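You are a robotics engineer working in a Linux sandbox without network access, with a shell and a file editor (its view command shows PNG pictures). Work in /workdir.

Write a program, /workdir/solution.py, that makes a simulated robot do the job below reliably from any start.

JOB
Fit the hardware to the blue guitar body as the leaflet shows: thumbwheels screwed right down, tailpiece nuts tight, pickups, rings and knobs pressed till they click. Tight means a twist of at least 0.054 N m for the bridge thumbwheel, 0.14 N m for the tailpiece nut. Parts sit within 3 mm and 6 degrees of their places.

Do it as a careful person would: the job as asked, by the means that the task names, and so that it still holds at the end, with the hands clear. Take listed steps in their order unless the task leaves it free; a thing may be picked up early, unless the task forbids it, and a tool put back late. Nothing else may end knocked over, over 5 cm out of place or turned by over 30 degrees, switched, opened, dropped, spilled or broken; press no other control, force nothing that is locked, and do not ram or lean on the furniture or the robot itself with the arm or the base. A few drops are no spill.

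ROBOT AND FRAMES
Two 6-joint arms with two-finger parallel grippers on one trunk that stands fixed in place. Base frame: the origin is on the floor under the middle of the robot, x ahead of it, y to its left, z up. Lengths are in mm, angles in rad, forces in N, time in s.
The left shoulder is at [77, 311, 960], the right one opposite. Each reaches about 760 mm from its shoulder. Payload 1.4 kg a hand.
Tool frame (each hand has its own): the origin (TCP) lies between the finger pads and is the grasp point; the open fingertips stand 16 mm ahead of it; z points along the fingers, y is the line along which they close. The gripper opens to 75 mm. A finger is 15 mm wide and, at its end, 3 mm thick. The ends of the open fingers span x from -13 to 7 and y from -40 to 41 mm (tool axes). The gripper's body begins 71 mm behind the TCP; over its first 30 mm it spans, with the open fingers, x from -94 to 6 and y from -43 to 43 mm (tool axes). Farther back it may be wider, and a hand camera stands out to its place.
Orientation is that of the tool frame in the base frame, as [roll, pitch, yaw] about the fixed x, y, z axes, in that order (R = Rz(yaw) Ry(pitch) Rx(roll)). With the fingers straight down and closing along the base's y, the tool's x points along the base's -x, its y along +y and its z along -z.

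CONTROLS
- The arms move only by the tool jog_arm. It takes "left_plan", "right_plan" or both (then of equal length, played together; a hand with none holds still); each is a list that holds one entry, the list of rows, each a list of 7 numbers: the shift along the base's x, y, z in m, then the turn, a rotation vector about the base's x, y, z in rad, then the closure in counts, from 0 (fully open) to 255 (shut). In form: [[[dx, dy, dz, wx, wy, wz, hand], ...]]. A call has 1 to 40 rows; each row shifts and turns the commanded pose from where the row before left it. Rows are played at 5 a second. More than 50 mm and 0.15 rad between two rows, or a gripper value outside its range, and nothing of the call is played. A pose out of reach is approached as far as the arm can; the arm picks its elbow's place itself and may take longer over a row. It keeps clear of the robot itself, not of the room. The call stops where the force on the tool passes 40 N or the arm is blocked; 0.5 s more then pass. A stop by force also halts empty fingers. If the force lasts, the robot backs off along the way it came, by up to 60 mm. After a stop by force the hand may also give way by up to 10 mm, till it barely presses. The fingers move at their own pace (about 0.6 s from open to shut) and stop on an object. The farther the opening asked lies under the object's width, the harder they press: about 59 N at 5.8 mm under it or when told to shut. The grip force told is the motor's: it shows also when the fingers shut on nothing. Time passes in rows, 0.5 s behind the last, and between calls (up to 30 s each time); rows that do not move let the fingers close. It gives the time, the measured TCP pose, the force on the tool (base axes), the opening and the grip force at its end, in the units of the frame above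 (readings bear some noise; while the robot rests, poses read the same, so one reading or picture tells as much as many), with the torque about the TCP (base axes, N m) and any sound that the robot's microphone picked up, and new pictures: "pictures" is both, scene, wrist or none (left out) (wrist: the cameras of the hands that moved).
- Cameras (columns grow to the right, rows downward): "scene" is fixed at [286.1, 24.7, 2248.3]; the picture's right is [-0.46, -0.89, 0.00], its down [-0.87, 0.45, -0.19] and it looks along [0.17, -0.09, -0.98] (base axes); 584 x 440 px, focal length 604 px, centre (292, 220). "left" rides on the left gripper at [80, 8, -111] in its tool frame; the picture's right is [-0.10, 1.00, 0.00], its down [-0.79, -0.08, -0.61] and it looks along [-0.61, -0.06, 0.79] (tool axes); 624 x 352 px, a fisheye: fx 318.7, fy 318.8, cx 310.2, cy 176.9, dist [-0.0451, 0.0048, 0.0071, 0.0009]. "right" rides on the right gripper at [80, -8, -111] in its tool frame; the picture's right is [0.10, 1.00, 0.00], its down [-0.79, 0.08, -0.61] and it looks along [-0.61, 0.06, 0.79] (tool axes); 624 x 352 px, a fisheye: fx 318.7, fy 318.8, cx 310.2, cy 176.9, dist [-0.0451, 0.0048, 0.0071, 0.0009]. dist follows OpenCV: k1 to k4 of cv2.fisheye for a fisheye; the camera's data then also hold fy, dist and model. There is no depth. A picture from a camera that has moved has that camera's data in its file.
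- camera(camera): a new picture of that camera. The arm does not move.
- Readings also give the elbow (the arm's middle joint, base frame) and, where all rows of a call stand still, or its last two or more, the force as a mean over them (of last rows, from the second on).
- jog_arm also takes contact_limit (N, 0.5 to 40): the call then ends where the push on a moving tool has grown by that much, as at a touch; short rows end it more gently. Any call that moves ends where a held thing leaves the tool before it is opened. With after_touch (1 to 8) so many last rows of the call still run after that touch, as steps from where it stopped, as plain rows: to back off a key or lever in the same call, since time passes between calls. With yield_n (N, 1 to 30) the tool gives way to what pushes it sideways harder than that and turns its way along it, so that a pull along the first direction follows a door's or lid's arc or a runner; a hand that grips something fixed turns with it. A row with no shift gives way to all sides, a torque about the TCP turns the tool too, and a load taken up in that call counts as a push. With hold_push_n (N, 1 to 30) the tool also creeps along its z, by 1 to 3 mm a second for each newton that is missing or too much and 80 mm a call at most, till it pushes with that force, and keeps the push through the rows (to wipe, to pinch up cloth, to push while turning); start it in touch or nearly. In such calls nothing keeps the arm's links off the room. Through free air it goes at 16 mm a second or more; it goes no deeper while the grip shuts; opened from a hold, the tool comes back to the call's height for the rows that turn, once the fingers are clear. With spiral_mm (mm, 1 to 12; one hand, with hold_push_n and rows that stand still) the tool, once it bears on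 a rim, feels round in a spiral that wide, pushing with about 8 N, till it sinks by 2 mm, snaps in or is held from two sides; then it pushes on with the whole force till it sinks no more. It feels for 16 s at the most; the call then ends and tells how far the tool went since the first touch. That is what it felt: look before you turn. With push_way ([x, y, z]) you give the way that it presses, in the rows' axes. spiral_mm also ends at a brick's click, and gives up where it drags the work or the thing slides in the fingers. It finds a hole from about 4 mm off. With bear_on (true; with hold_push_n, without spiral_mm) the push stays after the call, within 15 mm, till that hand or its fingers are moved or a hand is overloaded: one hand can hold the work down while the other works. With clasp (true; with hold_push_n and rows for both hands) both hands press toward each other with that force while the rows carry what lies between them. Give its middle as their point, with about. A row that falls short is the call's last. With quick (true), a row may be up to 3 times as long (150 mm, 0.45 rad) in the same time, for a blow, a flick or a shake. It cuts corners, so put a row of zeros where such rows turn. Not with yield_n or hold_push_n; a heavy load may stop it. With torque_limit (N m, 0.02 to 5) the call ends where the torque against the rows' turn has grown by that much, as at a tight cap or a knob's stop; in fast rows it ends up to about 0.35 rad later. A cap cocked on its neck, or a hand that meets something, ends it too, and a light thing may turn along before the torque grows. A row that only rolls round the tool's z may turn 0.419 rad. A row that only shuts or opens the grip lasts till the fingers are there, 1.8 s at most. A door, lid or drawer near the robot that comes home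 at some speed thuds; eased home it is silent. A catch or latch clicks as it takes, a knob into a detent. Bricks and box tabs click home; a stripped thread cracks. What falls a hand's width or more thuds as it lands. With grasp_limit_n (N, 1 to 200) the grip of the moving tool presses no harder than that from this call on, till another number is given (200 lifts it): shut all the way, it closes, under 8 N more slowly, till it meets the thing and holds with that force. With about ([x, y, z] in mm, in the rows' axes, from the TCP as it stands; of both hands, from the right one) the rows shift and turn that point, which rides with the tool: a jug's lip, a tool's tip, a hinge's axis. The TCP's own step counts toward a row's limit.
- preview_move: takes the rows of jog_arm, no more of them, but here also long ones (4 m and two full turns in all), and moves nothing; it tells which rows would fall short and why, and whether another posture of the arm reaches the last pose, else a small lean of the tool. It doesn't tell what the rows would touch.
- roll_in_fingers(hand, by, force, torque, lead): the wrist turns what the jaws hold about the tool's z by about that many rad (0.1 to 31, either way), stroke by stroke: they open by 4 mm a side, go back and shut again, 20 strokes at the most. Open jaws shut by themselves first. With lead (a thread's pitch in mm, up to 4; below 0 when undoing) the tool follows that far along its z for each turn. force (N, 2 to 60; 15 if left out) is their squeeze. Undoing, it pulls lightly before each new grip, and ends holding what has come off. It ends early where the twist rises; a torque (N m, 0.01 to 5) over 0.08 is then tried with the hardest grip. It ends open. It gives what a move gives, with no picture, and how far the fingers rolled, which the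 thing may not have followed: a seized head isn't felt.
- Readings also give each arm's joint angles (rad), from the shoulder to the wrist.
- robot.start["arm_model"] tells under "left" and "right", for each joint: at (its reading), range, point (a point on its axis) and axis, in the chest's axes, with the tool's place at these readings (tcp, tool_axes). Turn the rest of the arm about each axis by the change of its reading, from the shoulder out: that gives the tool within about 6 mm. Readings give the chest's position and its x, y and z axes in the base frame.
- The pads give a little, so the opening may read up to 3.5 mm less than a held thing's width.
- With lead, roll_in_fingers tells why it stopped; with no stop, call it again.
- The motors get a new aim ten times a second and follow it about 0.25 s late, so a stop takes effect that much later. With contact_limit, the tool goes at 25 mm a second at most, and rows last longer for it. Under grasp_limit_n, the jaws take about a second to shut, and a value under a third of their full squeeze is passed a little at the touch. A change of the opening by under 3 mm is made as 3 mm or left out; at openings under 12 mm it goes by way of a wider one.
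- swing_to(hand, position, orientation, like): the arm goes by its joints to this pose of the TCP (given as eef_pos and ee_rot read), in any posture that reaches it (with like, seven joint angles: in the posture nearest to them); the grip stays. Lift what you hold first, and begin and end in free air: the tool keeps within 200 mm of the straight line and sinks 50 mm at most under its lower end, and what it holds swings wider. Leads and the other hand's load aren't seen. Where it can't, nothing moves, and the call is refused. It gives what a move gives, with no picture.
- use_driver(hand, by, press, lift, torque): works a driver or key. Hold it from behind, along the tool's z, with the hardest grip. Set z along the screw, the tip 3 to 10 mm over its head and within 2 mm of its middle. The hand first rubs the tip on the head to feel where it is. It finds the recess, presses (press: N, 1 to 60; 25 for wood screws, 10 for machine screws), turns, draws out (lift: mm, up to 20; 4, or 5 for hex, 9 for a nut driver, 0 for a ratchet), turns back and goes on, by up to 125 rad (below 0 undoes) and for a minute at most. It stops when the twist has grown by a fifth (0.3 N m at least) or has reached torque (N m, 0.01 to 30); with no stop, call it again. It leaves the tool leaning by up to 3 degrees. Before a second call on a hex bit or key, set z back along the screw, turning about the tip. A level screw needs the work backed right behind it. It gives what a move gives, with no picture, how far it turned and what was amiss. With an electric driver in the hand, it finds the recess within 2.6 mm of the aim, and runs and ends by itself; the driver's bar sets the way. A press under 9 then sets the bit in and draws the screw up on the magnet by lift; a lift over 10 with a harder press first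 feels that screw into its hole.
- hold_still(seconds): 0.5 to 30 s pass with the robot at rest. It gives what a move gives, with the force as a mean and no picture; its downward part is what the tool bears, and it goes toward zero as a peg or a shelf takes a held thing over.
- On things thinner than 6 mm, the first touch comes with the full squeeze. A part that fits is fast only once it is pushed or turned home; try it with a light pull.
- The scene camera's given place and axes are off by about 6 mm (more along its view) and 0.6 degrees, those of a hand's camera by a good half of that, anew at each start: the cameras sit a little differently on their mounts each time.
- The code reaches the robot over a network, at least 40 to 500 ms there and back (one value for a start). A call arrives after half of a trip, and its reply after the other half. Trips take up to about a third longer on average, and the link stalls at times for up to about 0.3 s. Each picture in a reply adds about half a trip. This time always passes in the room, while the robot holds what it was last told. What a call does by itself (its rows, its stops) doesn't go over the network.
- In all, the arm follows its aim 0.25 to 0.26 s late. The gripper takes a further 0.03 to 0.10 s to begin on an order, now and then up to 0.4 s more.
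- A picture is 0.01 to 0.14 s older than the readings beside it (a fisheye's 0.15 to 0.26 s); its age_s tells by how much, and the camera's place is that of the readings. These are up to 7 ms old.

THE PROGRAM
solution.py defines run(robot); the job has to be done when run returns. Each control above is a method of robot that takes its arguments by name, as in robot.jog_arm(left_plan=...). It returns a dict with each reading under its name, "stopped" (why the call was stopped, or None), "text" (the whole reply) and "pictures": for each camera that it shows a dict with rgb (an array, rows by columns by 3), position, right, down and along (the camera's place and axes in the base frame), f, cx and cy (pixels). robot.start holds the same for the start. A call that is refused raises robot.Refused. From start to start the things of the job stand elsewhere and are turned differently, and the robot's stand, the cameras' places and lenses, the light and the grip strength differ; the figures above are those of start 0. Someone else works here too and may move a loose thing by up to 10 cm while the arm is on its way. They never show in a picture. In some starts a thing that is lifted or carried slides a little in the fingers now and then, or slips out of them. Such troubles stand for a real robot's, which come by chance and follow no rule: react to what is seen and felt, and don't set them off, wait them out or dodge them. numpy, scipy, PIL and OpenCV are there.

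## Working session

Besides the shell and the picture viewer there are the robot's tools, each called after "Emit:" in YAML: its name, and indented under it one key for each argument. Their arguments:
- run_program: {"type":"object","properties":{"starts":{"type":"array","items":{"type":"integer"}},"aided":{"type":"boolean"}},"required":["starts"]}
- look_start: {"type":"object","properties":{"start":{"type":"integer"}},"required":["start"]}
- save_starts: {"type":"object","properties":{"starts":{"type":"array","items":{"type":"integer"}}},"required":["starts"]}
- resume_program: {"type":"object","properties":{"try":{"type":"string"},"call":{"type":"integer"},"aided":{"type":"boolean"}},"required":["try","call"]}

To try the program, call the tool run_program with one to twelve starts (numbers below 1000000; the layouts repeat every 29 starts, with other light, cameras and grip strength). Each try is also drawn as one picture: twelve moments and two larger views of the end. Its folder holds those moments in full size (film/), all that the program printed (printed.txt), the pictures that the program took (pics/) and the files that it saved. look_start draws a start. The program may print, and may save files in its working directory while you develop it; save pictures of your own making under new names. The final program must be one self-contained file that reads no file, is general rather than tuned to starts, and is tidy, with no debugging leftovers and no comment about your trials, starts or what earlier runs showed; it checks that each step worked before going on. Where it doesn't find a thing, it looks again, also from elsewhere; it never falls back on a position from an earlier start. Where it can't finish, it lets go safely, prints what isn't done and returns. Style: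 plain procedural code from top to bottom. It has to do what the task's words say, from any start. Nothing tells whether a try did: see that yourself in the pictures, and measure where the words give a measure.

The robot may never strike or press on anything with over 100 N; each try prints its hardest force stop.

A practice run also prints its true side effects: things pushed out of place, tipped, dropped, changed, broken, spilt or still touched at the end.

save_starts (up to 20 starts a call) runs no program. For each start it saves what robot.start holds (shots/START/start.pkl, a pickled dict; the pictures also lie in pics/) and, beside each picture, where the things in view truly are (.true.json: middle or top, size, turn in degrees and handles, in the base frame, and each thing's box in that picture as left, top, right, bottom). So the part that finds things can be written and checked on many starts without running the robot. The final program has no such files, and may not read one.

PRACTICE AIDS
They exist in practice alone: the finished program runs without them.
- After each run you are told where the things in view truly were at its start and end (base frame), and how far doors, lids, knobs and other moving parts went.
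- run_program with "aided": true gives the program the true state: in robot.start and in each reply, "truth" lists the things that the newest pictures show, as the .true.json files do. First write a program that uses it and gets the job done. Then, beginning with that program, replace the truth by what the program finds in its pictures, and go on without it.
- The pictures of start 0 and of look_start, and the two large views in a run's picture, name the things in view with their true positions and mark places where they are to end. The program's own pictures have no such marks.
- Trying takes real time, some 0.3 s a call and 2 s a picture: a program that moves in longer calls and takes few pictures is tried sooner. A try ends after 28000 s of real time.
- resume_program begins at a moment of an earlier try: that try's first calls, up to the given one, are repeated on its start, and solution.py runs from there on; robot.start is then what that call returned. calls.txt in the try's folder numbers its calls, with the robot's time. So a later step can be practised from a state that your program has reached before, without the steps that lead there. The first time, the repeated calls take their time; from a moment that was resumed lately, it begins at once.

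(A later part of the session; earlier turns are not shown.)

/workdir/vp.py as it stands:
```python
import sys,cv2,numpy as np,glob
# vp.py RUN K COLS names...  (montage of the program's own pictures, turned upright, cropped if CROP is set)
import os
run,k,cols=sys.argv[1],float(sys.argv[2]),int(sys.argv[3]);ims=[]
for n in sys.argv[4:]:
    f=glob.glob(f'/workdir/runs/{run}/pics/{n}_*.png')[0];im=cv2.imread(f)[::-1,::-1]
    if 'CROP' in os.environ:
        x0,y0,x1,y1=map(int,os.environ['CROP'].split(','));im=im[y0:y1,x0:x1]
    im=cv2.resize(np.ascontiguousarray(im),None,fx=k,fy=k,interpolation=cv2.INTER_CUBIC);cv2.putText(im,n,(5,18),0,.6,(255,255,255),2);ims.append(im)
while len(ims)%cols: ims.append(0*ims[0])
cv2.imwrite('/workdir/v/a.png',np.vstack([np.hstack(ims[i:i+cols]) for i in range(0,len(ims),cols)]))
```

```bash
cd /workdir && sed -n 900,1377p solution.py
```

```text
AROUND = np.arange(-180, 180, 15) * DEG


def looks_dark(picture, camera, kind):
    """Whether a part's top is black rather than metal. The camera's pose is given in the part's frame."""
    ring = rim_edge(kind['top'] * UP, 0.27 * kind['width'], np.arange(12) * np.pi / 6, ANY)[:, :3]
    red, _, blue = np.median(sample(picture['rgb'], pixels(picture, carry(inverse(camera), ring))), 0)
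    return red < 0.7 * np.percentile(picture['rgb'][picture['hidden'] == 0, 0], 80) and blue > 0.38 * red


def sight_parts(picture, camera, hand, area, floor):
    """The parts that stand on a floor in this area, as (score, kind, pose). Each place goes to its best match."""
    matches = []
    for name, kind in KINDS.items():
        if kind['hand'] != hand:
            continue
        part = dict(kind=name)
        rows = part_edges(part, np.array([1, 0, 1000]))
        rows = rows[(rows[:, 2] > rows[:, 2].max() - 2) & (rows[:, 5] == 0)]
        top, foot = rows[:, 2].mean(), max(floor, kind.get('peg', 0))
        scale, period = (1.0, 0) if is_round(name) else (1.3, np.pi)
        spread = np.diag(np.square([1.5, 1.5, 1.5, 0.002, 0.002, 0.01 * period + 1e-4]))
        for score, T in match_shape(picture, camera, rows, foot + top, area, scale, period, 8):
            eye = inverse(shifted(T, -top * UP)) @ camera
            d, _, matched, seen = fit_edges(picture, lambda at: part_edges(part, at), eye, spread, np.zeros(6),
                                            (3, 2.5, 2.5))
            eye, whole = twist(d) @ eye, len(part_edges(part, eye[:3, 3]))
            if kind.get('dark') in (None, looks_dark(picture, eye, kind)):
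                matches.append((matched / max(seen, 0.9 * whole) + 0.4 * score, name, camera @ inverse(eye)))
    winners = []
    for match in sorted(matches, key=lambda match: -match[0]):
        if not any(overlap(match, winner) for winner in winners):
            winners.append(match)
    return winners


def overlap(match, other):
    widths = KINDS[match[1]]['width'] + KINDS[other[1]]['width']
    off = np.abs(inverse(other[2]) @ match[2])[:2, 3]
    return np.hypot(*off) < 0.45 * widths if is_round(other[1]) else (off < (55, 0.45 * widths)).all()


def felt_around(picture, camera, foot, radii):
    """Which spots on circles about a part show a tray's green or red felt, and which are in sight at all."""
    out = np.c_[np.cos(AROUND), np.sin(AROUND), 0 * AROUND]
    uv = pixels(picture, carry(inverse(camera), foot + np.multiply.outer(radii, out)))
    red, green, _ = np.moveaxis(sample(picture['rgb'], uv) + 1.0, -1, 0)
    seen = in_view(picture, uv) & (out[:, :2] @ unit((foot - camera[:3, 3])[:2]) < 0.7)
    return seen & ((green / red - red / 850 > 0.73) | (green / red + red / 850 < 0.7)), seen


def crowding(part, yaw):
    """How much a tray beside the part is in the fingers' way at this yaw of the hand, from 0 to 1."""
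    in_way = np.sin(AROUND - yaw) ** 2 + 0.4 * np.maximum(np.cos(AROUND - yaw), 0)
    return part['beside'] @ in_way / (part['beside'].sum() + 1)


def over_body(world, point):
    x, y, _ = carry(inverse(world['body']['pose']), point)
    return cv2.pointPolygonTest(np.float32(OUTLINE), (x, y), False) > 0


def loose_part(arm, kind, floors, sure):
    """A part of this kind that the hand's picture shows loose on one of these levels, or None."""
    world, picture, camera = arm['world'], picture_of(arm), tool(arm) @ arm['mount']
    eye, area = camera[:3, 3], tool(arm)[:2, 3] + np.array([(-120, -200), (220, 200)])
    width, top = KINDS[kind]['width'], KINDS[kind]['top']
    sightings = [(*match, floor) for floor in floors
                 for match in sight_parts(picture, camera, arm['hand'], area, floor)]
    for score, name, T, floor in sorted(sightings, key=lambda sighting: -sighting[0]):
        ray = (T[:3, 3] + top * UP - eye) / (T[2, 3] + top - eye[2])
        fitted = any(np.linalg.norm(on_body(world, place)[:2] - T[:2, 3]) < 12 for _, place in world['fitted'])
        if name != kind or score < sure or fitted:
            continue
        if over_body(world, eye + ray * (BODY_Z + top - eye[2])) != (floor >= BODY_Z):
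            continue
        felt, seen = felt_around(picture, camera, np.r_[T[:2, 3], floor], width / 2 + np.arange(4, 23, 3))
        if floor == TRAY_Z and felt[:3].sum() < 0.33 * seen[:3].sum():
            floor = TABLE_Z
        foot = KINDS[kind].get('peg', floor) if floor == TRAY_Z else floor
        part = new_part(world, kind, pose(eye + ray * (foot + top - eye[2]) - top * UP, heading(T) * UP))
        part.update(floor=floor, beside=felt.mean(0) * (floor == TABLE_Z))
        reset_spread(world, part, (4, 4, 3.5 if foot > floor else 1.2, 0.002, 0.002, 1e-4 if is_round(kind) else 0.03))
        return part
    return None


def find_part(arm, kind, views, sure):
    """Looks for a loose part from these views in turn. The bridge may also lie on top of the thumbwheels."""
    world = arm['world']
    body_floors = [BODY_Z, BODY_Z + KINDS[kind]['home']] if kind == 'bridge' else [BODY_Z]
    for view in views:
        place = (view[0], world['middle'] + SIDE[arm['hand']] * view[1], 860)
        poses = [T for T in (hand_pose(place, 0, lean) for lean in np.arange(0.1, 0.7, 0.05)) if within_reach(arm, T)]
        if not poses:
            continue
        rise(arm)
        arm['grip'] = closure(75)
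        move(arm, poses[0])
        look(arm)
        part = loose_part(arm, kind, [TRAY_Z] + body_floors * (view in BODY_VIEWS), sure)
        if part:
            return part
    return None


# ---------------------------------------------------------------- taking a part

def see_part(arm, slip=0.2):
    """Tracks the part in work, which may have slid. Gives its share of matched edges."""
    free = np.array([1, 0.05, 1, 0.002, 0.04, 0.002]) if arm['held'] else np.array([1, 1, 0, 0, 0, 0.01])
    return seek(arm, arm['world']['part'], [(free * slip, 4), (free * (slip + 3), 16)], 0.42)


def holds(arm):
    return arm['held'] is not None and abs(arm['width'] + 0.8 - KINDS[arm['held']['kind']]['width']) < 2.2


def placing_yaw(arm, kind, place):
    toward = azimuth(arm, on_body(arm['world'], place))
    return toward if is_round(kind) else toward + wrapped(heading(arm['world']['body']['pose']) - toward, np.pi)


def grasps_for(arm, part, place):
    """The hand's yaw, lean and roll that serve both to take the part and to fit it, the best first."""
    kind, foot = KINDS[part['kind']], part['pose'][:3, 3]
    heights = np.array([kind['rest'], kind['mouth'] + 25]) + kind['tip']
    lowest = least_lean(arm, on_body(arm['world'], place), heights, placing_yaw(arm, part['kind'], place))
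    toward, grasps = azimuth(arm, foot), []
    yaws = np.arange(-90, 91, 30) * DEG if is_round(part['kind']) else heading(part['pose']) + np.array([0, np.pi])
    for yaw in wrapped(yaws) if lowest is not None else []:
        for roll in np.arange(0, 25, 5) * DEG * np.sign(toward - yaw):
            lean = least_lean(arm, foot, (kind['tip'], kind['tip'] + 45), yaw, lowest, roll)
            if lean is not None:
                cost = lean + 4 * abs(roll) + 0.2 * abs(yaw - toward) + 1.5 * crowding(part, yaw)
                grasps.append((cost, yaw, lean, roll))
                break
    return [grasp[1:] for grasp in sorted(grasps)]


def take(arm, part, yaw, lean, roll):
    """Picks the part up and tells whether it is in the hand. The pads centre it, but undo only some of a roll."""
    world, kind = arm['world'], KINDS[part['kind']]

    def grasp(height):
        turn = yaw if is_round(part['kind']) else yaw + wrapped(heading(part['pose']) - yaw, np.pi)
        tip = max(kind['tip'], part['floor'] + 1.5 - part['pose'][2, 3])
        return pinch_pose(part['pose'][:3, 3], tip + height, turn, lean, roll)

    arm['grip'] = closure(kind['width'] + 24)
    for height in (45, kind['top'] - kind['tip'] + 10):
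        move(arm, grasp(height))
        look(arm)
        if not see_part(arm):
            return False
    arm['grip'] = closure(kind['width'] + 12)
    settle(arm, grasp(height - 3), (2, 1.2, 3))
    if settle(arm, grasp(0), (1.5, 1.2, 1.2))[2] < -2.5:
        return False
    look(arm)
    see_part(arm)
    set_jaws(arm, 0, grasp_limit_n=45)
    T = inverse(tool(arm)) @ part['pose']
    up = unit(T[:3, 2] * (1, 0.6, 1))
    along = unit(np.cross((0, 1, 0), up))
    T[:3, :3], T[1, 3] = np.c_[along, np.cross(up, along), up], -up[1] * (kind['tip'] + 5)
    part['pose'], part['taken'], arm['held'] = T, tool(arm), part
    skew = abs(roll) * np.array((0, 6, 0, 0.25, 0, 0.1))
    reset_spread(world, part, skew + (0.8, 0.2, 0.5, 0.004, 0.01, 0.004))
    if not holds(arm):
        return False
    see_part(arm)
    move(arm, shifted(tool(arm), 25 * UP), stride=8)
    rise(arm)
    return holds(arm)


def let_go(arm):
    """Eases the arm, opens the fingers a little and draws them up."""
    move(arm, tool(arm))
    set_jaws(arm, max(arm['width'] + 11, 20))
    arm['held'] = arm['world']['part'] = None
    move(arm, shifted(tool(arm), 35 * UP))


def put_back(arm):
    """Sets the held part down where it was taken; one from pins goes on a bare spot of the body instead."""
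    part, taken = arm['held'], arm['held']['taken']
    if 'peg' in KINDS[part['kind']] or part['floor'] > BODY_Z:
        taken = shifted(taken, on_body(arm['world'], BARE_SPOT) - carry(taken, part['pose'][:3, 3]))
    rise(arm)
    move(arm, shifted(taken, (tool(arm)[2, 3] - taken[2, 3]) * UP), shifted(taken, 12 * UP))
    settle(arm, taken, (1.5, 1.5, 1))
    let_go(arm)


# ---------------------------------------------------------------- fitting a part

def aim(arm, seat, offset):
    """The tool's pose that holds the part at this offset from a pose on the body."""
    return arm['world']['body']['pose'] @ seat @ pose(offset) @ inverse(arm['held']['pose'])


def off_seat(arm, seat):
    return untwist(inverse(arm['world']['body']['pose'] @ seat) @ tool(arm) @ arm['held']['pose'])


def thread_on(arm, place):
    """Sets the held part over its pins or into its hole by touching down, and feeling about if it stays on top."""
    world, kind, hitches = arm['world'], KINDS[arm['held']['kind']], arm['hitches']
    mouth, deep = kind['mouth'], max(kind['mouth'] - 6, (kind['mouth'] + kind['rest']) / 2 + 0.7)
    yaw = placing_yaw(arm, arm['held']['kind'], place)
    seat = pose(place, (yaw - heading(world['body']['pose'])) * UP)
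    forward = np.array([np.cos(yaw), np.sin(yaw), 0])

    def all_well():
        tipped = np.cross(arm['held']['pose'][:3, 2], arm['held']['taken'][2, :3])[1]
        return holds(arm) and abs(tipped) < 15 * DEG and arm['hitches'] == hitches

    if not all_well() or not go_and_look(arm, lambda: aim(arm, seat, (0, 0, max(mouth + 22, 32)))):
        return False
    see_part(arm, 1)
    ahead = 0.0
    for sideways in (0, 0, 0.8, -0.8, 0, 1.5, -1.5, 0.4, -0.4, 2.2, -2.2, 0):
        if all_well():
            glide(arm, aim(arm, seat, (0, sideways, mouth + 7)))
            look(arm)
            see_part(arm)
        if not all_well():
            return False
        settle(arm, aim(arm, seat, (ahead, sideways, mouth + 4.5)), (1.0, 0.6, 2.0))
        down = (mouth - 3 - off_seat(arm, seat)[2]) * UP
        touch, bear = loaded(arm, down, 0 * UP), loaded(arm, down, -4 * UP)
        play(arm, line(arm['command'], touch, 3) + line(touch, bear, 4))
        landed = off_seat(arm, seat)
        if landed[2] > deep:
            ahead = np.clip(ahead - 0.7 * landed[0], -4, 4)
            stops = [shifted(bear, -np.sign(landed[0]) * along * forward) for along in (0, 8, -6, 0)]
            play(arm, [command for start, end in zip(stops, stops[1:]) for command in line(start, end, 1.5)])
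        look(arm)
        see_part(arm, 0.5)
        if off_seat(arm, seat)[2] < deep and np.hypot(*off_seat(arm, seat)[:2]) < 4 and holds(arm):
            for _ in range(2):
                if off_seat(arm, seat)[2] > kind['rest'] + 2:
                    play(arm, line(arm['command'], command_for(arm, aim(arm, seat, kind['rest'] * UP), -4 * UP), 4))
            return True
        play(arm, line(arm['command'], command_for(arm, tool(arm)), 8))
    return False


def sits_at(arm, kind, place, height, later=False):
    """Whether the part is seen level at this place and height. None if no view, from any side, shows it.

    A part that was just set on may be cocked; one that is checked later may have slid along its length.
    """
    world, yaw, verdict = arm['world'], placing_yaw(arm, kind, place), None
    foot = place + height * UP
    seat = pose(foot)
    spread, room = ((6, 0.6, 1, 0.005, 0.005, 0.01), 4) if later else ((0.6, 0.6, 1.5, 0.005, 0.02, 0.01), 2.5)
    for turn in (0, 0.5, -0.5) if later else (None, 0, 0.5, -0.5):
        if turn is not None:
            tip = KINDS[kind]['top'] + 25
            lean = least_lean(arm, on_body(world, foot), [tip], yaw + turn)
            arm['grip'] = closure(75)
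            if lean is None or not go_and_look(arm, lambda: pinch_pose(on_body(world, foot), tip, yaw + turn, lean)):
                continue
        look(arm)
        part = new_part(world, kind, world['body']['pose'] @ seat)
        reset_spread(world, part, spread)
        share = track(arm, part, 16 if later else 8, 0.55)
        off = untwist(inverse(world['body']['pose'] @ seat) @ part['pose'])
        world['part'] = None
        if share and np.hypot(*off[:2]) < room and -2 < off[2] < 3.5 and np.hypot(*off[3:5]) < 3 * DEG:
            return True
        verdict = False if share else verdict
    return verdict


def stroke_plan(arm, pin, tip):
    """The lean and the half sweep of the longest stroke that the hand can make about an upright pin."""
    toward = azimuth(arm, pin)
    for half in np.arange(1.8, 0.2, -0.15):
        leans = [least_lean(arm, pin, (tip, tip + 15), toward + side * half) for side in (1, -1)]
        if None not in leans and max(leans) <= (1.85 - half) * 0.5:
            if all(within_reach(arm, pinch_pose(pin, tip, toward + share * half, max(leans))) for share in (-1, 0, 1)):
                return toward, max(leans), half
    return None


def screw_down(arm, kind, place):
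    """Turns the part clockwise, stroke by stroke, till two grips in a row have met more than the twist asked.

    The hand springs back at such a stop and takes the part with it, so it then turns on till the pads slip.
    """
    world, kind = arm['world'], KINDS[kind]
    tip, opening = max(kind['tip'] - 1, -0.5), kind['width'] + 12
    plan = stroke_plan(arm, on_body(world, place), kind['rest'] + tip)
    if plan is None:
        return False
    toward, lean, half = plan
    turned, firm, arm['grip'] = 0.0, 0, closure(opening)

    def grasp(share, lift=0.0):
        height = max(kind['rest'] - kind['pitch'] * turned / (2 * np.pi), kind['home'])
        return pinch_pose(on_body(world, place), height + tip + lift, toward + share * half, lean)

    def sweep(start, end):
        count = int(abs(end - start) * half / 0.135) + 2
        return [command_for(arm, grasp(share)) for share in np.linspace(start, end, count)[1:]]

    if not go_and_look(arm, lambda: grasp(1, 28)):
        return False
    while turned < 2 * np.pi * (kind['rest'] - kind['home']) / kind['pitch'] + 16:
        settle(arm, grasp(1), (1.8, 1.8, 1.3), 4)
        set_jaws(arm, 0, grasp_limit_n=kind['squeeze'])
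        if abs(arm['width'] + 0.8 - kind['width']) > 2.2:
            return False
        reply = play(arm, sweep(1, -1), torque_limit=max(0.15, kind['twist'] + 0.01))
        share = wrapped(heading(tool(arm)) + np.pi - toward) / half
        turned += max((1 - share) * half, 0.3)
        firm = firm + 1 if 'torque' in (reply['stopped'] or '') else 0
        if firm:
            start, share = share, max(min(share, 1) - 0.6 / half, -1)
            play(arm, sweep(start, share))
        set_jaws(arm, opening)
        if firm == 2:
            return True
        play(arm, [command_for(arm, grasp(share))] + sweep(share, 1))
    return False


def bear_down(arm, gap):
    """Crosses a gap downward and presses harder and harder, till a click or as hard as the soft joints allow."""
    world, clicks = arm['world'], arm['world']['clicks']
    most = min(30, 0.178 / np.abs(jacobian(arm, arm['q'])[1][2] / 1000 / STIFFNESS).max())
    commands = [loaded(arm, -gap * UP, -share * most * UP) for share in (0, 0.4, 0.6, 0.8, 1)]
    play(arm, line(arm['command'], commands[0], 3))
    for command in commands[1:]:
        reply = play(arm, line(arm['command'], command, 6) + [command])
        if world['clicks'] > clicks or reply['stopped'] or push_on(arm) < 5:
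            break
    if not reply['stopped'] and push_on(arm) > 5:
        play(arm, line(arm['command'], commands[0], 12))
    arm['synced'] = False


def press_on(arm, kind, place):
    """Presses on the part's middle with the fingertips; for a ring they straddle the pickup."""
    world, spot = arm['world'], place + (KINDS[kind]['rest'] + KINDS[kind]['top']) * UP
    yaw = placing_yaw(arm, kind, place)
    lean = least_lean(arm, on_body(world, spot), (0, 20), yaw, 14 * DEG)

    def touch(height):
        return hand_pose(on_body(world, spot + height * UP), yaw, lean) @ pose((-5.3, 0, -16))

    arm['grip'] = closure(KINDS[kind]['straddle'])
    if lean is not None and go_and_look(arm, lambda: touch(22)):
        gap = 6 - settle(arm, touch(4), (1.5, 0.8, 2))[2]
        bear_down(arm, gap)
        arm['grip'] = closure(50)
        move(arm, shifted(tool(arm), 40 * UP))


# ---------------------------------------------------------------- the job

# The leaflet's steps: the part, its place on the body, and the pins or cavity that it hides.
# The two parts that lie loosely on their pins come up again, to be checked and put back if they have strayed.
TAILPIECE, BRIDGE = ('tailpiece', STUDS.mean(0), STUDS), ('bridge', POSTS.mean(0), POSTS)
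STEPS = [TAILPIECE, ('thumbwheel', POSTS[0], []), ('thumbwheel', POSTS[1], []), TAILPIECE,
         BRIDGE, ('nut', STUDS[0], []), ('nut', STUDS[1], []), BRIDGE,
         ('black pickup', BRIDGE_CAVITY, [BRIDGE_CAVITY]), ('silver pickup', NECK_CAVITY, [NECK_CAVITY]),
         ('ring', BRIDGE_CAVITY, []), ('ring', NECK_CAVITY, []),
         ('black knob', POTS[0], [POTS[0]]), ('black knob', POTS[1], [POTS[1]]),
         ('gold knob', POTS[2], [POTS[2]]), ('gold knob', POTS[3], [POTS[3]]), BRIDGE]
PULL = np.array([-185.0, 0, 0])


def get_ready(world):
    """Finds the body, learns both arms' errors, and draws the body to where upright fingers reach it."""
    left, right, body = world['left'], world['right'], world['body']
    park(right)
    park(left)
    for arm in (left, right):
        if not calibrate_camera(arm) or body['pose'] is None and not find_body(arm):
            return False
        if not (learn_arm(arm) or find_body(arm) and learn_arm(arm)):
            return False
        park(arm)
    world['middle'], goal = body['pose'][1, 3], body['pose'][:3, 3] + PULL
    for _ in range(6):
        way = (goal - body['pose'][:3, 3]) * (1, 1, 0)
        if way[0] > -25:
            return True
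        pull_body(left, way / np.ceil(np.linalg.norm(way) / 85))
    return False


def set_on(arm, kind, place, strayed):
    """Fetches a part and sets it loosely on its seat. One that doesn't go on is put back and taken anew."""
    world, sure = arm['world'], KINDS[kind].get('sure', 0.85)
    for attempt in range(8):
        first = attempt % len(TRAY_VIEWS)
        views = TRAY_VIEWS[first:] + TRAY_VIEWS[:first] + OTHER_VIEWS
        views = BODY_VIEWS + views if strayed else views + BODY_VIEWS
        part = find_part(arm, kind, views, sure) or find_part(arm, kind, views, sure - 0.12)
        if part is None:
            return False
        off = inverse(world['body']['pose'] @ pose(place)) @ part['pose']
        if strayed and np.hypot(*off[:2, 3]) < 3 and abs(wrapped(heading(off), np.pi)) < 3 * DEG:
            return True
        grasps = grasps_for(arm, part, place)
        if not grasps or not take(arm, part, *grasps[attempt // 2 % len(grasps)]):
            let_go(arm)
            continue
        on = thread_on(arm, place)
        if not on and holds(arm):
            put_back(arm)
            continue
        let_go(arm)
        if on or sits_at(arm, kind, place, KINDS[kind]['rest']):
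            return True
    return False


def fit(arm, kind, place, hides):
    """Does one step of the leaflet and tells whether it is seen, felt or heard to be done."""
    world, clicks, step = arm['world'], arm['world']['clicks'], (kind, tuple(place))
    again = step in world['fitted']
    if again and sits_at(arm, kind, place, KINDS[kind]['home'], later=True):
        return True
    world['fitted'].discard(step)
    world['body']['covered'] -= set(map(tuple, hides))
    if not set_on(arm, kind, place, again):
        return False
    world['body']['covered'] |= set(map(tuple, hides))
    for _ in range(3):
        fast = True
        if 'twist' in KINDS[kind]:
            fast = screw_down(arm, kind, place)
            let_go(arm)
        elif 'straddle' in KINDS[kind] and world['clicks'] == clicks:
            press_on(arm, kind, place)
            fast = world['clicks'] > clicks
        if fast and sits_at(arm, kind, place, KINDS[kind]['home']) is not False:
            world['fitted'].add(step)
            return True
        rise(arm)
    return False


def clear_away(arm):
    if holds(arm):
        put_back(arm)
    elif tool(arm)[2, 3] < 855:
        let_go(arm)
    park(arm)


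def run(robot):
    world, todo = new_world(robot), list(STEPS)
    arm = world['left']
    try:
        going = get_ready(world)
        while going and todo:
            kind, place, hides = todo[0]
            if arm['hand'] != KINDS[kind]['hand']:
                park(arm)
                arm = world[KINDS[kind]['hand']]
            going = fit(arm, kind, place, hides)
            if going:
                todo.pop(0)
    except robot.Refused as refusal:
        print('The robot refused a move:', refusal)
        arm.update(command=read_pose(arm['reply'], arm['hand']), synced=False)
    clear_away(arm)
    undone = dict.fromkeys((kind, tuple(place)) for kind, place, _ in todo)
    names = [step[0] if step not in world['fitted'] else 'second look at the ' + step[0] for step in undone]
    print('Not done: ' + ', '.join(names) if names else 'All parts are fitted.')
```

```bash
cd /workdir && ls runs/041_start516 && sed -n 945,1010p runs/041_start516/calls.txt | cut -c1-220; echo; sed -n 395,450p runs/041_start610/calls.txt | cut -c1-220
```

```text
calls.txt
film
film.png
pics
printed.txt
solution.py
945 1534.8 s jog_arm
946 1535.7 s jog_arm
947 1536.6 s jog_arm
948 1537.4 s jog_arm
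949 1538.3 s jog_arm
950 1540.6 s jog_arm
951 1545.2 s jog_arm
952 1546.4 s hold_still
953 1546.6 s camera
954 1548.7 s jog_arm
955 1549.7 s jog_arm
956 1550.8 s jog_arm
957 1551.9 s jog_arm
958 1553.6 s jog_arm
959 1554.7 s hold_still
960 1554.9 s camera
961 1556.1 s jog_arm
962 1557.1 s jog_arm
963 1558.0 s jog_arm
964 1558.8 s jog_arm
965 1559.7 s jog_arm
966 1560.6 s jog_arm
967 1561.7 s jog_arm
968 1564.3 s jog_arm
969 1566.2 s jog_arm
970 1568.3 s jog_arm
971 1569.6 s jog_arm
972 1570.7 s hold_still
973 1571.9 s hold_still
974 1572.1 s camera
975 1573.3 s jog_arm
976 1574.2 s swing_to
977 1578.1 s jog_arm
978 1579.2 s hold_still
979 1579.4 s camera
980 1585.2 s jog_arm
981 1586.3 s hold_still
982 1587.5 s hold_still
983 1587.7 s camera
984 1594.0 s jog_arm
985 1595.2 s hold_still
986 1596.3 s hold_still
987 1596.5 s camera
988 1597.8 s jog_arm
989 1599.0 s hold_still
990 1599.2 s camera
991 1600.8 s jog_arm
992 1601.6 s jog_arm
993 1602.9 s jog_arm
994 1604.0 s jog_arm
995 1604.9 s jog_arm
996 1605.8 s jog_arm
997 1606.6 s jog_arm
998 1607.5 s jog_arm
999 1608.4 s jog_arm
1000 1609.6 s hold_still
1001 1609.7 s camera
1002 1611.3 s jog_arm
1003 1612.5 s hold_still
1004 1612.6 s camera
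1005 1614.7 s jog_arm
1006 1616.1 s jog_arm
1007 1620.0 s jog_arm
1008 1621.1 s hold_still
1009 1621.3 s camera
1010 1622.8 s jog_arm

395 719.0 s jog_arm
396 723.6 s jog_arm
397 725.0 s hold_still
398 726.4 s hold_still
399 726.8 s camera
400 728.5 s jog_arm
401 729.9 s hold_still
402 730.4 s camera
403 731.8 s jog_arm
404 733.0 s jog_arm
405 734.0 s jog_arm
406 736.5 s jog_arm
407 738.1 s hold_still
408 738.5 s camera
409 740.3 s jog_arm
410 741.6 s jog_arm
411 743.1 s jog_arm
412 744.4 s jog_arm
413 745.9 s hold_still
414 746.2 s camera
415 747.8 s jog_arm
416 753.0 s jog_arm
417 754.1 s swing_to
418 756.0 s jog_arm
419 757.4 s hold_still
420 757.8 s camera
421 761.0 s jog_arm
422 762.3 s hold_still
423 762.7 s camera
424 764.3 s jog_arm
425 765.7 s hold_still
426 766.1 s camera
427 768.0 s jog_arm
428 769.3 s jog_arm
429 770.6 s hold_still
430 772.0 s hold_still
431 772.4 s camera
432 774.4 s jog_arm
433 775.9 s hold_still
434 777.2 s hold_still
435 777.6 s camera
436 779.9 s jog_arm
437 781.4 s jog_arm
438 784.7 s jog_arm
439 786.1 s hold_still
440 786.5 s camera
441 788.2 s jog_arm
442 789.6 s hold_still
443 790.0 s camera
444 791.3 s jog_arm
445 792.4 s jog_arm
446 793.7 s jog_arm
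447 794.8 s jog_arm
448 796.9 s jog_arm
449 798.3 s hold_still
450 798.7 s camera
```

```bash
cd /workdir && L=$(ls runs/041_start516/pics | grep right | sed 's/_.*//' | awk '$1>=930 && $1<=1035' | sort -n | tr '\n' ' '); echo $L; python3 vp.py 041_start516 0.6 4 $L && cp v/a.png v/a516.png; L=$(ls runs/041_start610/pics | grep right | sed 's/_.*//' | awk '$1>=385 && $1<=470' | sort -n | tr '\n' ' '); echo $L; python3 vp.py 041_start610 0.6 4 $L && cp v/a.png v/a610.png
```

```text
946 946 950 950 954 954 957 957 961 961 969 969 972 972 982 982 985 985 988 988 996 996 999 999 1005 1005 1008 1008 1018 1018 1025 1025
408 408 412 412 415 415 418 418 426 426 430 430 433 433 436 436 440 440 443 443 449 449 453 453 459 459 465 465
```

View /workdir/v/a516.png

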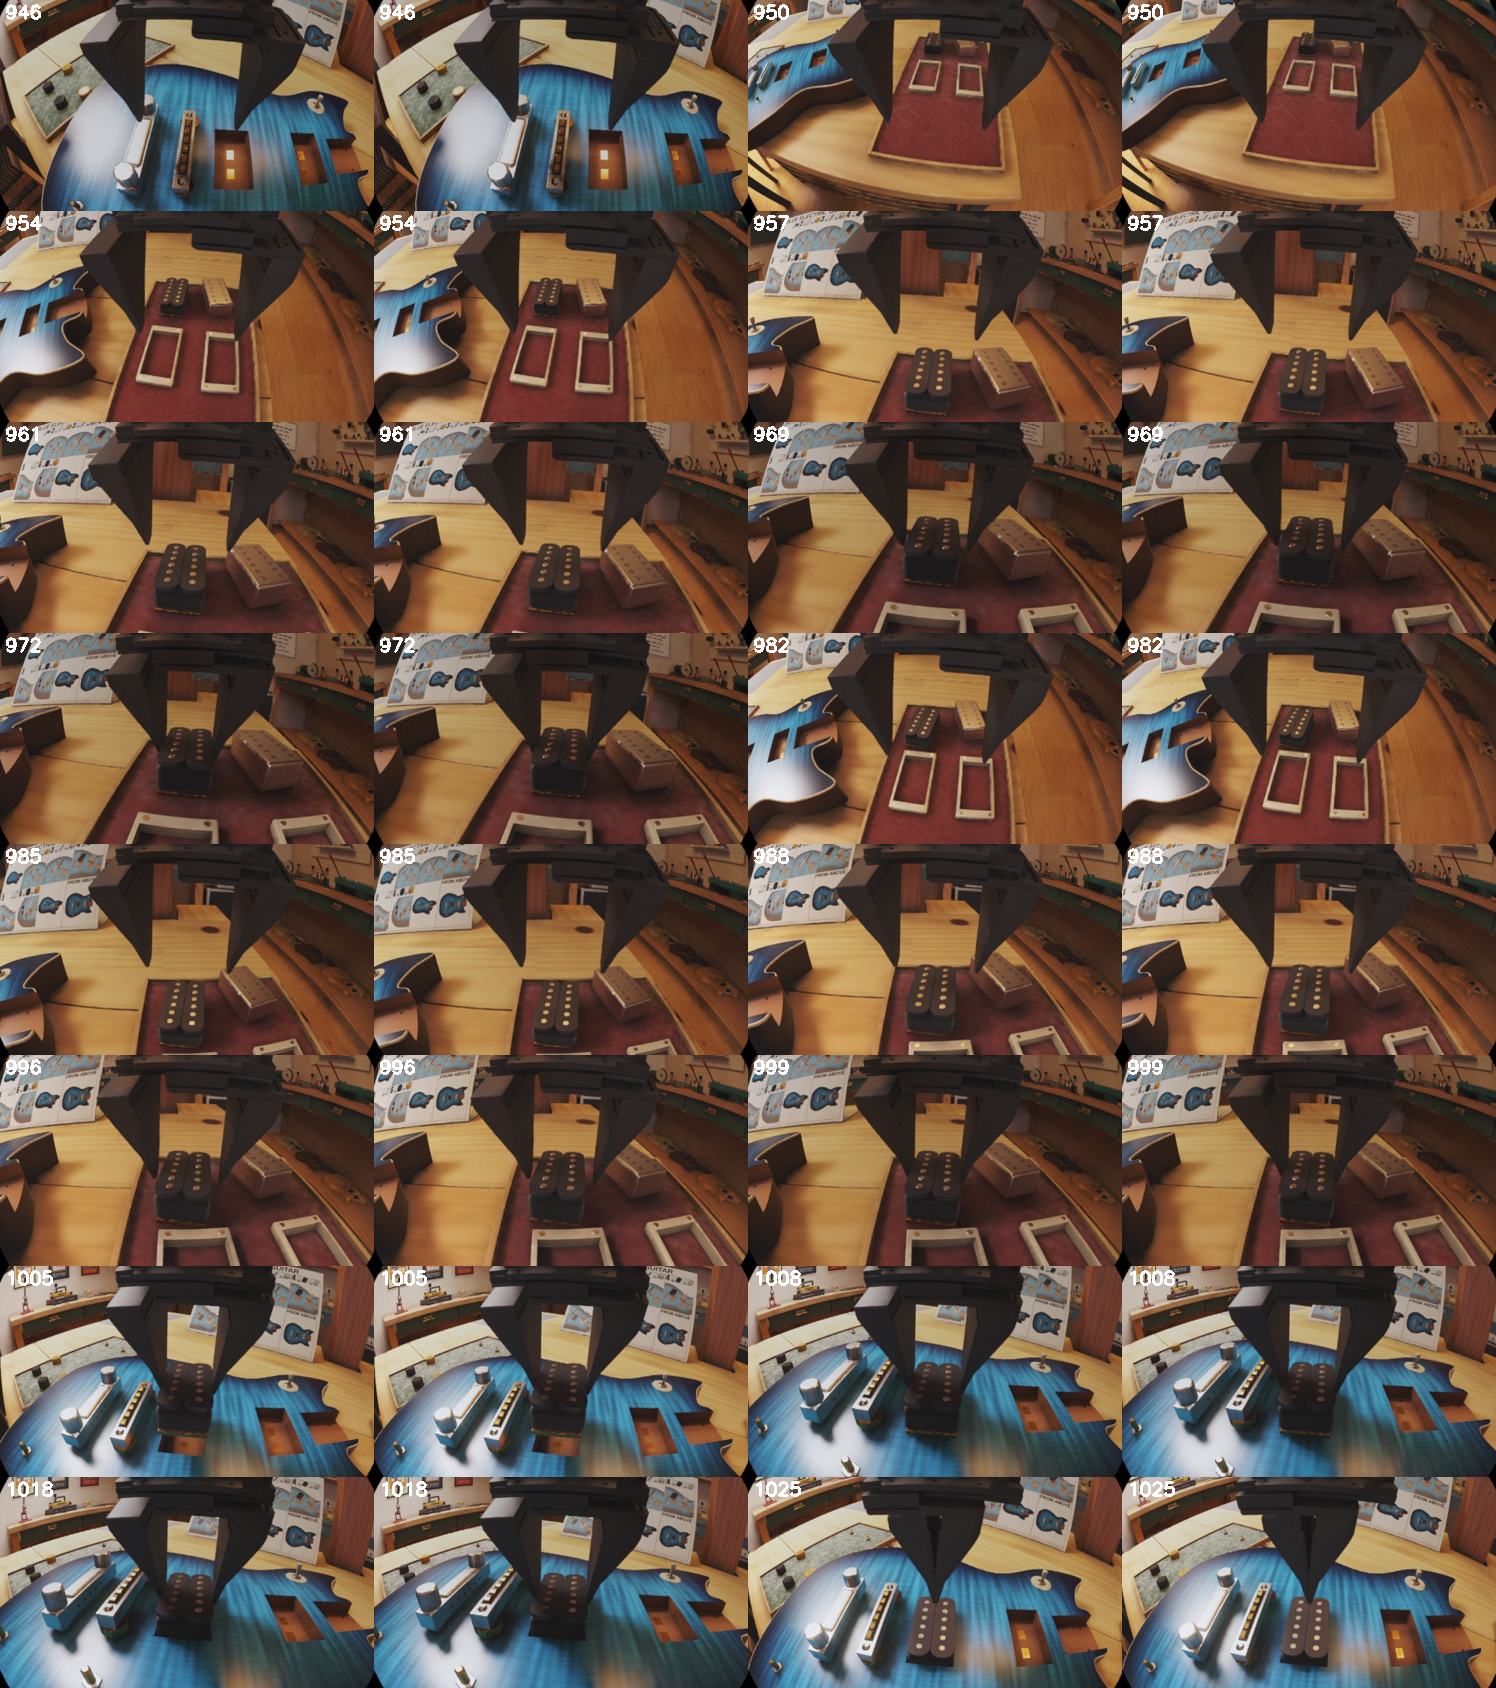

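View /workdir/v/a610.png

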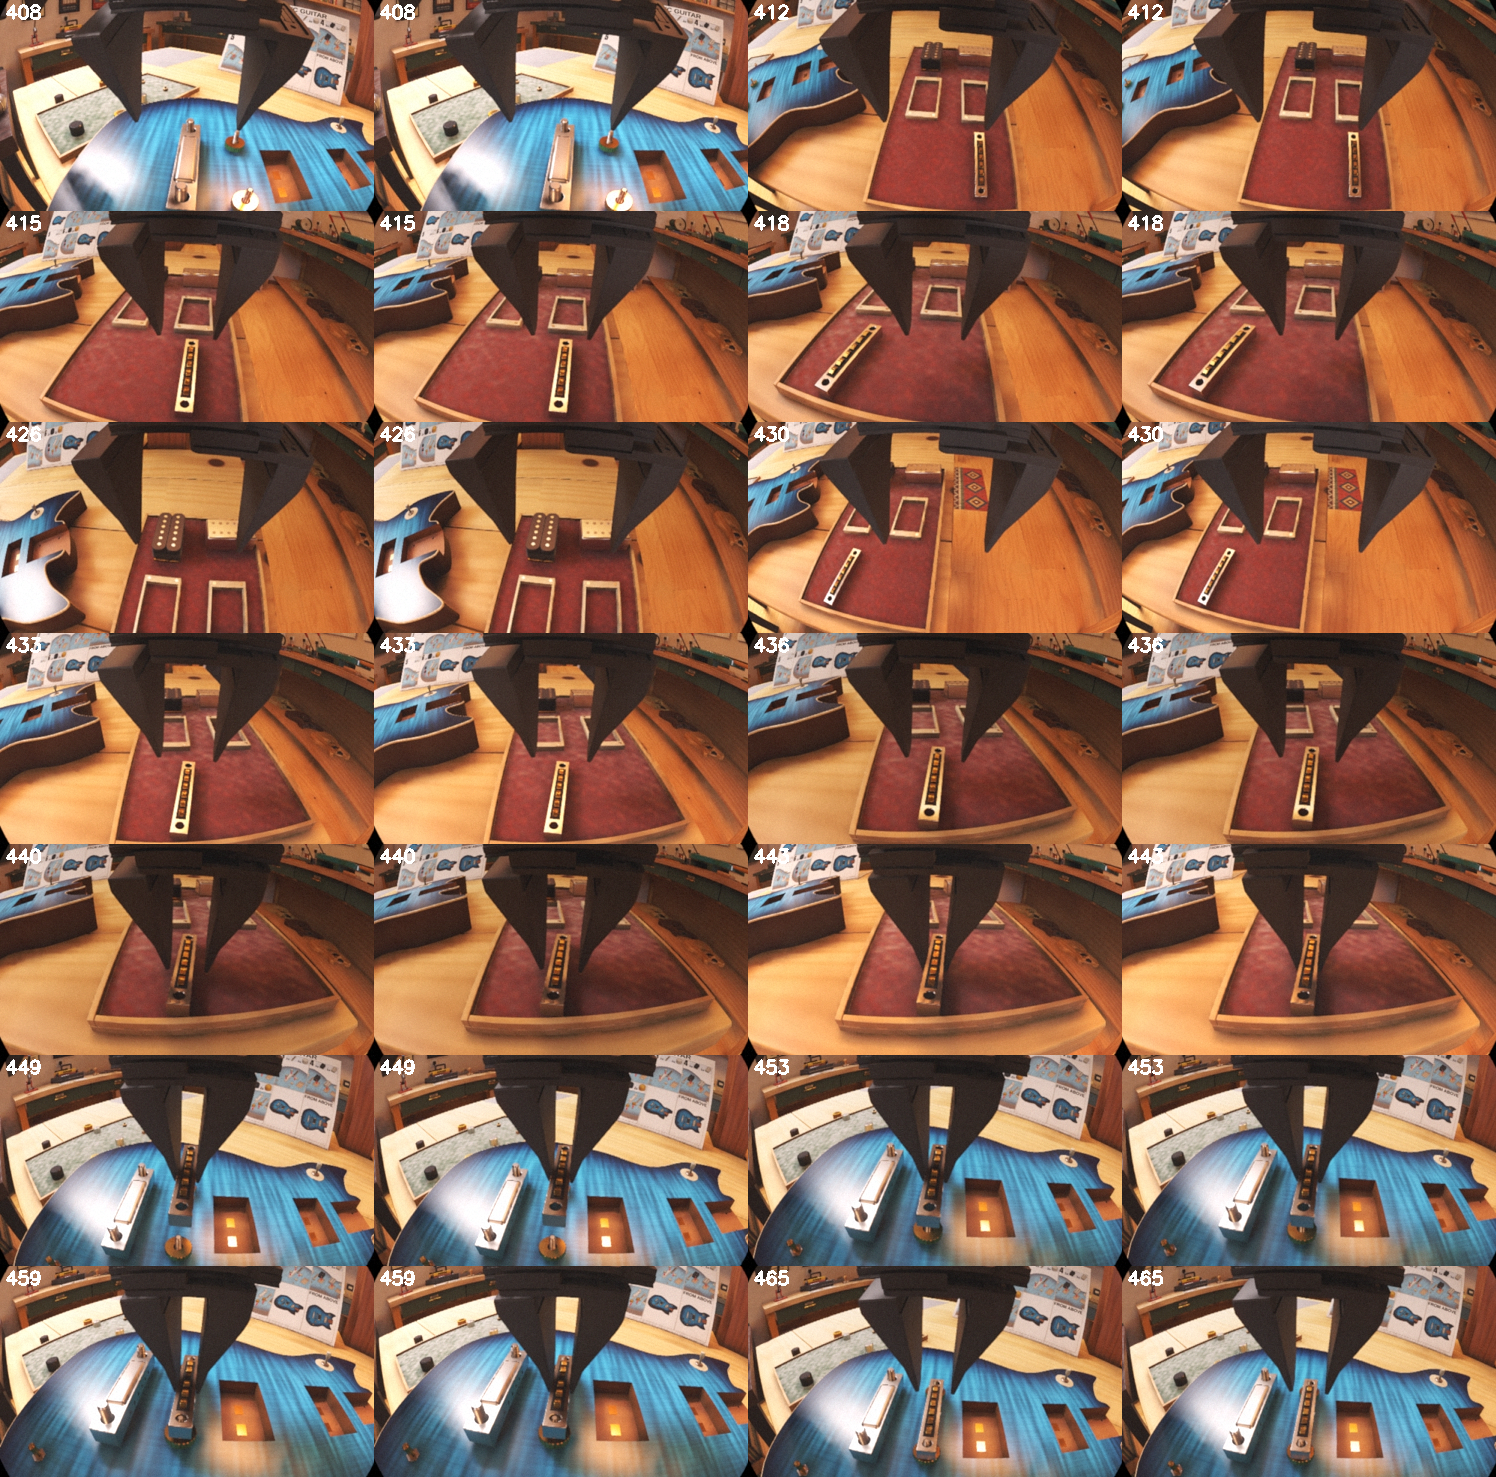

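```bash
cd /workdir && ls -t *.py | head -40; ls runs | tail -40; grep -l -i probe *.py; for f in $(grep -l -i probe *.py | head -3); do echo "== $f"; wc -l $f; done
```

```text
chk.py
final_v2.py
solution.py
lib.py
t_floor.py
ex21.py
ex14.py
dev.py
t_edit2.py
t_stray3.py
t_stray2.py
t_stray.py
probe_bridge.py
vp.py
final_v1.py
unused.py
t_edit.py
ex20.py
m3.py
ex19.py
ex18.py
ex17b.py
ex17a.py
ex17.py
m2.py
m1.py
ik2.py
e2.py
e1.py
ex16.py
ik1.py
ex15.py
ld.py
bs.py
vf.py
idx.py
d8.py
ed.py
d7.py
d6.py
028_start27
028_start28
028_start4
029_start28
030_start28
031_start27
032_start1
032_start2
032_start27
032_start30
033_start119
033_start150
033_start180
033_start210
033_start240
033_start270
033_start300
033_start331
033_start361
033_start392
033_start58
033_start89
034_start58
035_start58
036_start58
037_start58
039_start58
040_start58
041_start422
041_start455
041_start486
041_start516
041_start546
041_start580
041_start610
041_start642
041_start678
041_start710
041_start750
041_start781
ex17.py
ex17a.py
ex17b.py
ex19.py
== ex17.py
21 ex17.py
== ex17a.py
22 ex17a.py
== ex17b.py
22 ex17b.py
```

```bash
cd /workdir && ls runs/041_start455/pics | grep png | sort -n | tr '\n' ' ' | cut -c1-2500; echo; grep -n -v -E 'jog_arm|hold_still|camera' runs/041_start455/calls.txt | head -40
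```

```text
000_left.png 000_right.png 000_scene.png 012_left.png 015_left.png 019_left.png 022_left.png 026_scene.png 031_left.png 035_left.png 039_left.png 042_left.png 047_left.png 056_right.png 059_right.png 063_right.png 066_right.png 070_right.png 075_right.png 079_right.png 084_right.png 092_left.png 104_left.png 107_left.png 118_left.png 122_left.png 132_left.png 139_right.png 144_right.png 147_right.png 152_right.png 155_right.png 162_right.png 165_right.png 175_right.png 183_right.png 190_left.png 194_left.png 197_left.png 202_left.png 213_left.png 216_left.png 221_left.png 225_left.png 234_left.png 242_left.png 296_left.png 301_left.png 306_left.png 309_left.png 312_left.png 322_left.png 326_left.png 332_left.png 335_left.png 341_left.png 346_left.png 351_left.png 355_left.png 363_left.png 370_left.png 421_left.png 429_right.png 433_right.png 438_right.png 445_right.png 449_right.png 453_right.png 457_right.png 463_right.png 466_right.png 471_right.png 475_right.png 485_right.png 493_right.png 499_left.png 502_left.png 505_left.png 511_left.png 514_left.png 519_left.png 524_left.png 533_left.png 539_left.png 619_left.png 625_left.png 629_left.png 632_left.png 635_left.png 646_left.png 649_left.png 654_left.png 658_left.png 668_left.png 674_left.png 743_left.png 750_right.png 754_right.png 757_right.png 762_right.png 765_right.png 780_right.png 783_right.png 788_right.png 791_right.png 799_right.png 806_right.png 816_right.png 822_right.png 826_right.png 830_right.png 833_right.png 840_right.png 844_right.png 849_right.png 852_right.png 861_right.png 868_right.png 877_right.png 882_right.png 886_right.png 889_right.png 898_right.png 901_right.png 906_right.png 909_right.png 919_right.png 923_right.png 933_right.png 941_right.png 955_right.png 960_right.png 963_right.png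 966_right.png 975_right.png 978_right.png 984_right.png 987_right.png 998_right.png 1005_right.png 1020_right.png 1027_left.png 1030_left.png 1033_left.png 1037_left.png 1040_left.png 1045_left.png 1049_left.png 1055_left.png 1062_left.png 1071_left.png 1076_left.png 1080_left.png 1083_left.png 1087_left.png 1090_left.png 1095_left.png 1099_left.png 1107_left.png 1114_left.png 1123_left.png 1128_left.png 1131_left.png 1135_left.png 1140_left.png 1143_left.png 1148_left.png 1151_left.png 1155_left.png 1162_left.png 1170_left.png 1176_left.png 1180_left.png 1183_left.png 1186_left.png 1191_left.png 1194_left.png 1200_left.png 1203_left.png 1207_left.png 1214_left.png 1221_left.png 1229_right.pn

1:1 0.9 s swing_to
3:3 3.4 s swing_to
4:4 4.5 s swing_to
6:6 7.5 s swing_to
21:21 27.9 s swing_to
42:42 66.5 s swing_to
72:72 108.0 s swing_to
112:112 169.7 s swing_to
157:157 235.8 s swing_to
258:258 436.2 s swing_to
375:375 661.5 s swing_to
377:377 666.0 s swing_to
445:445 776.2 s swing_to
565:565 1062.4 s swing_to
684:684 1354.5 s swing_to
686:686 1358.5 s swing_to
756:756 1461.9 s swing_to
815:815 1547.7 s swing_to
892:892 1654.7 s swing_to
956:956 1743.0 s swing_to
958:958 1748.1 s swing_to
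1006:1006 1809.7 s swing_to
1058:1058 1878.8 s swing_to
1104:1104 1943.9 s swing_to
1154:1154 2010.3 s swing_to
1156:1156 2015.0 s swing_to
1165:1165 2034.2 s swing_to
```

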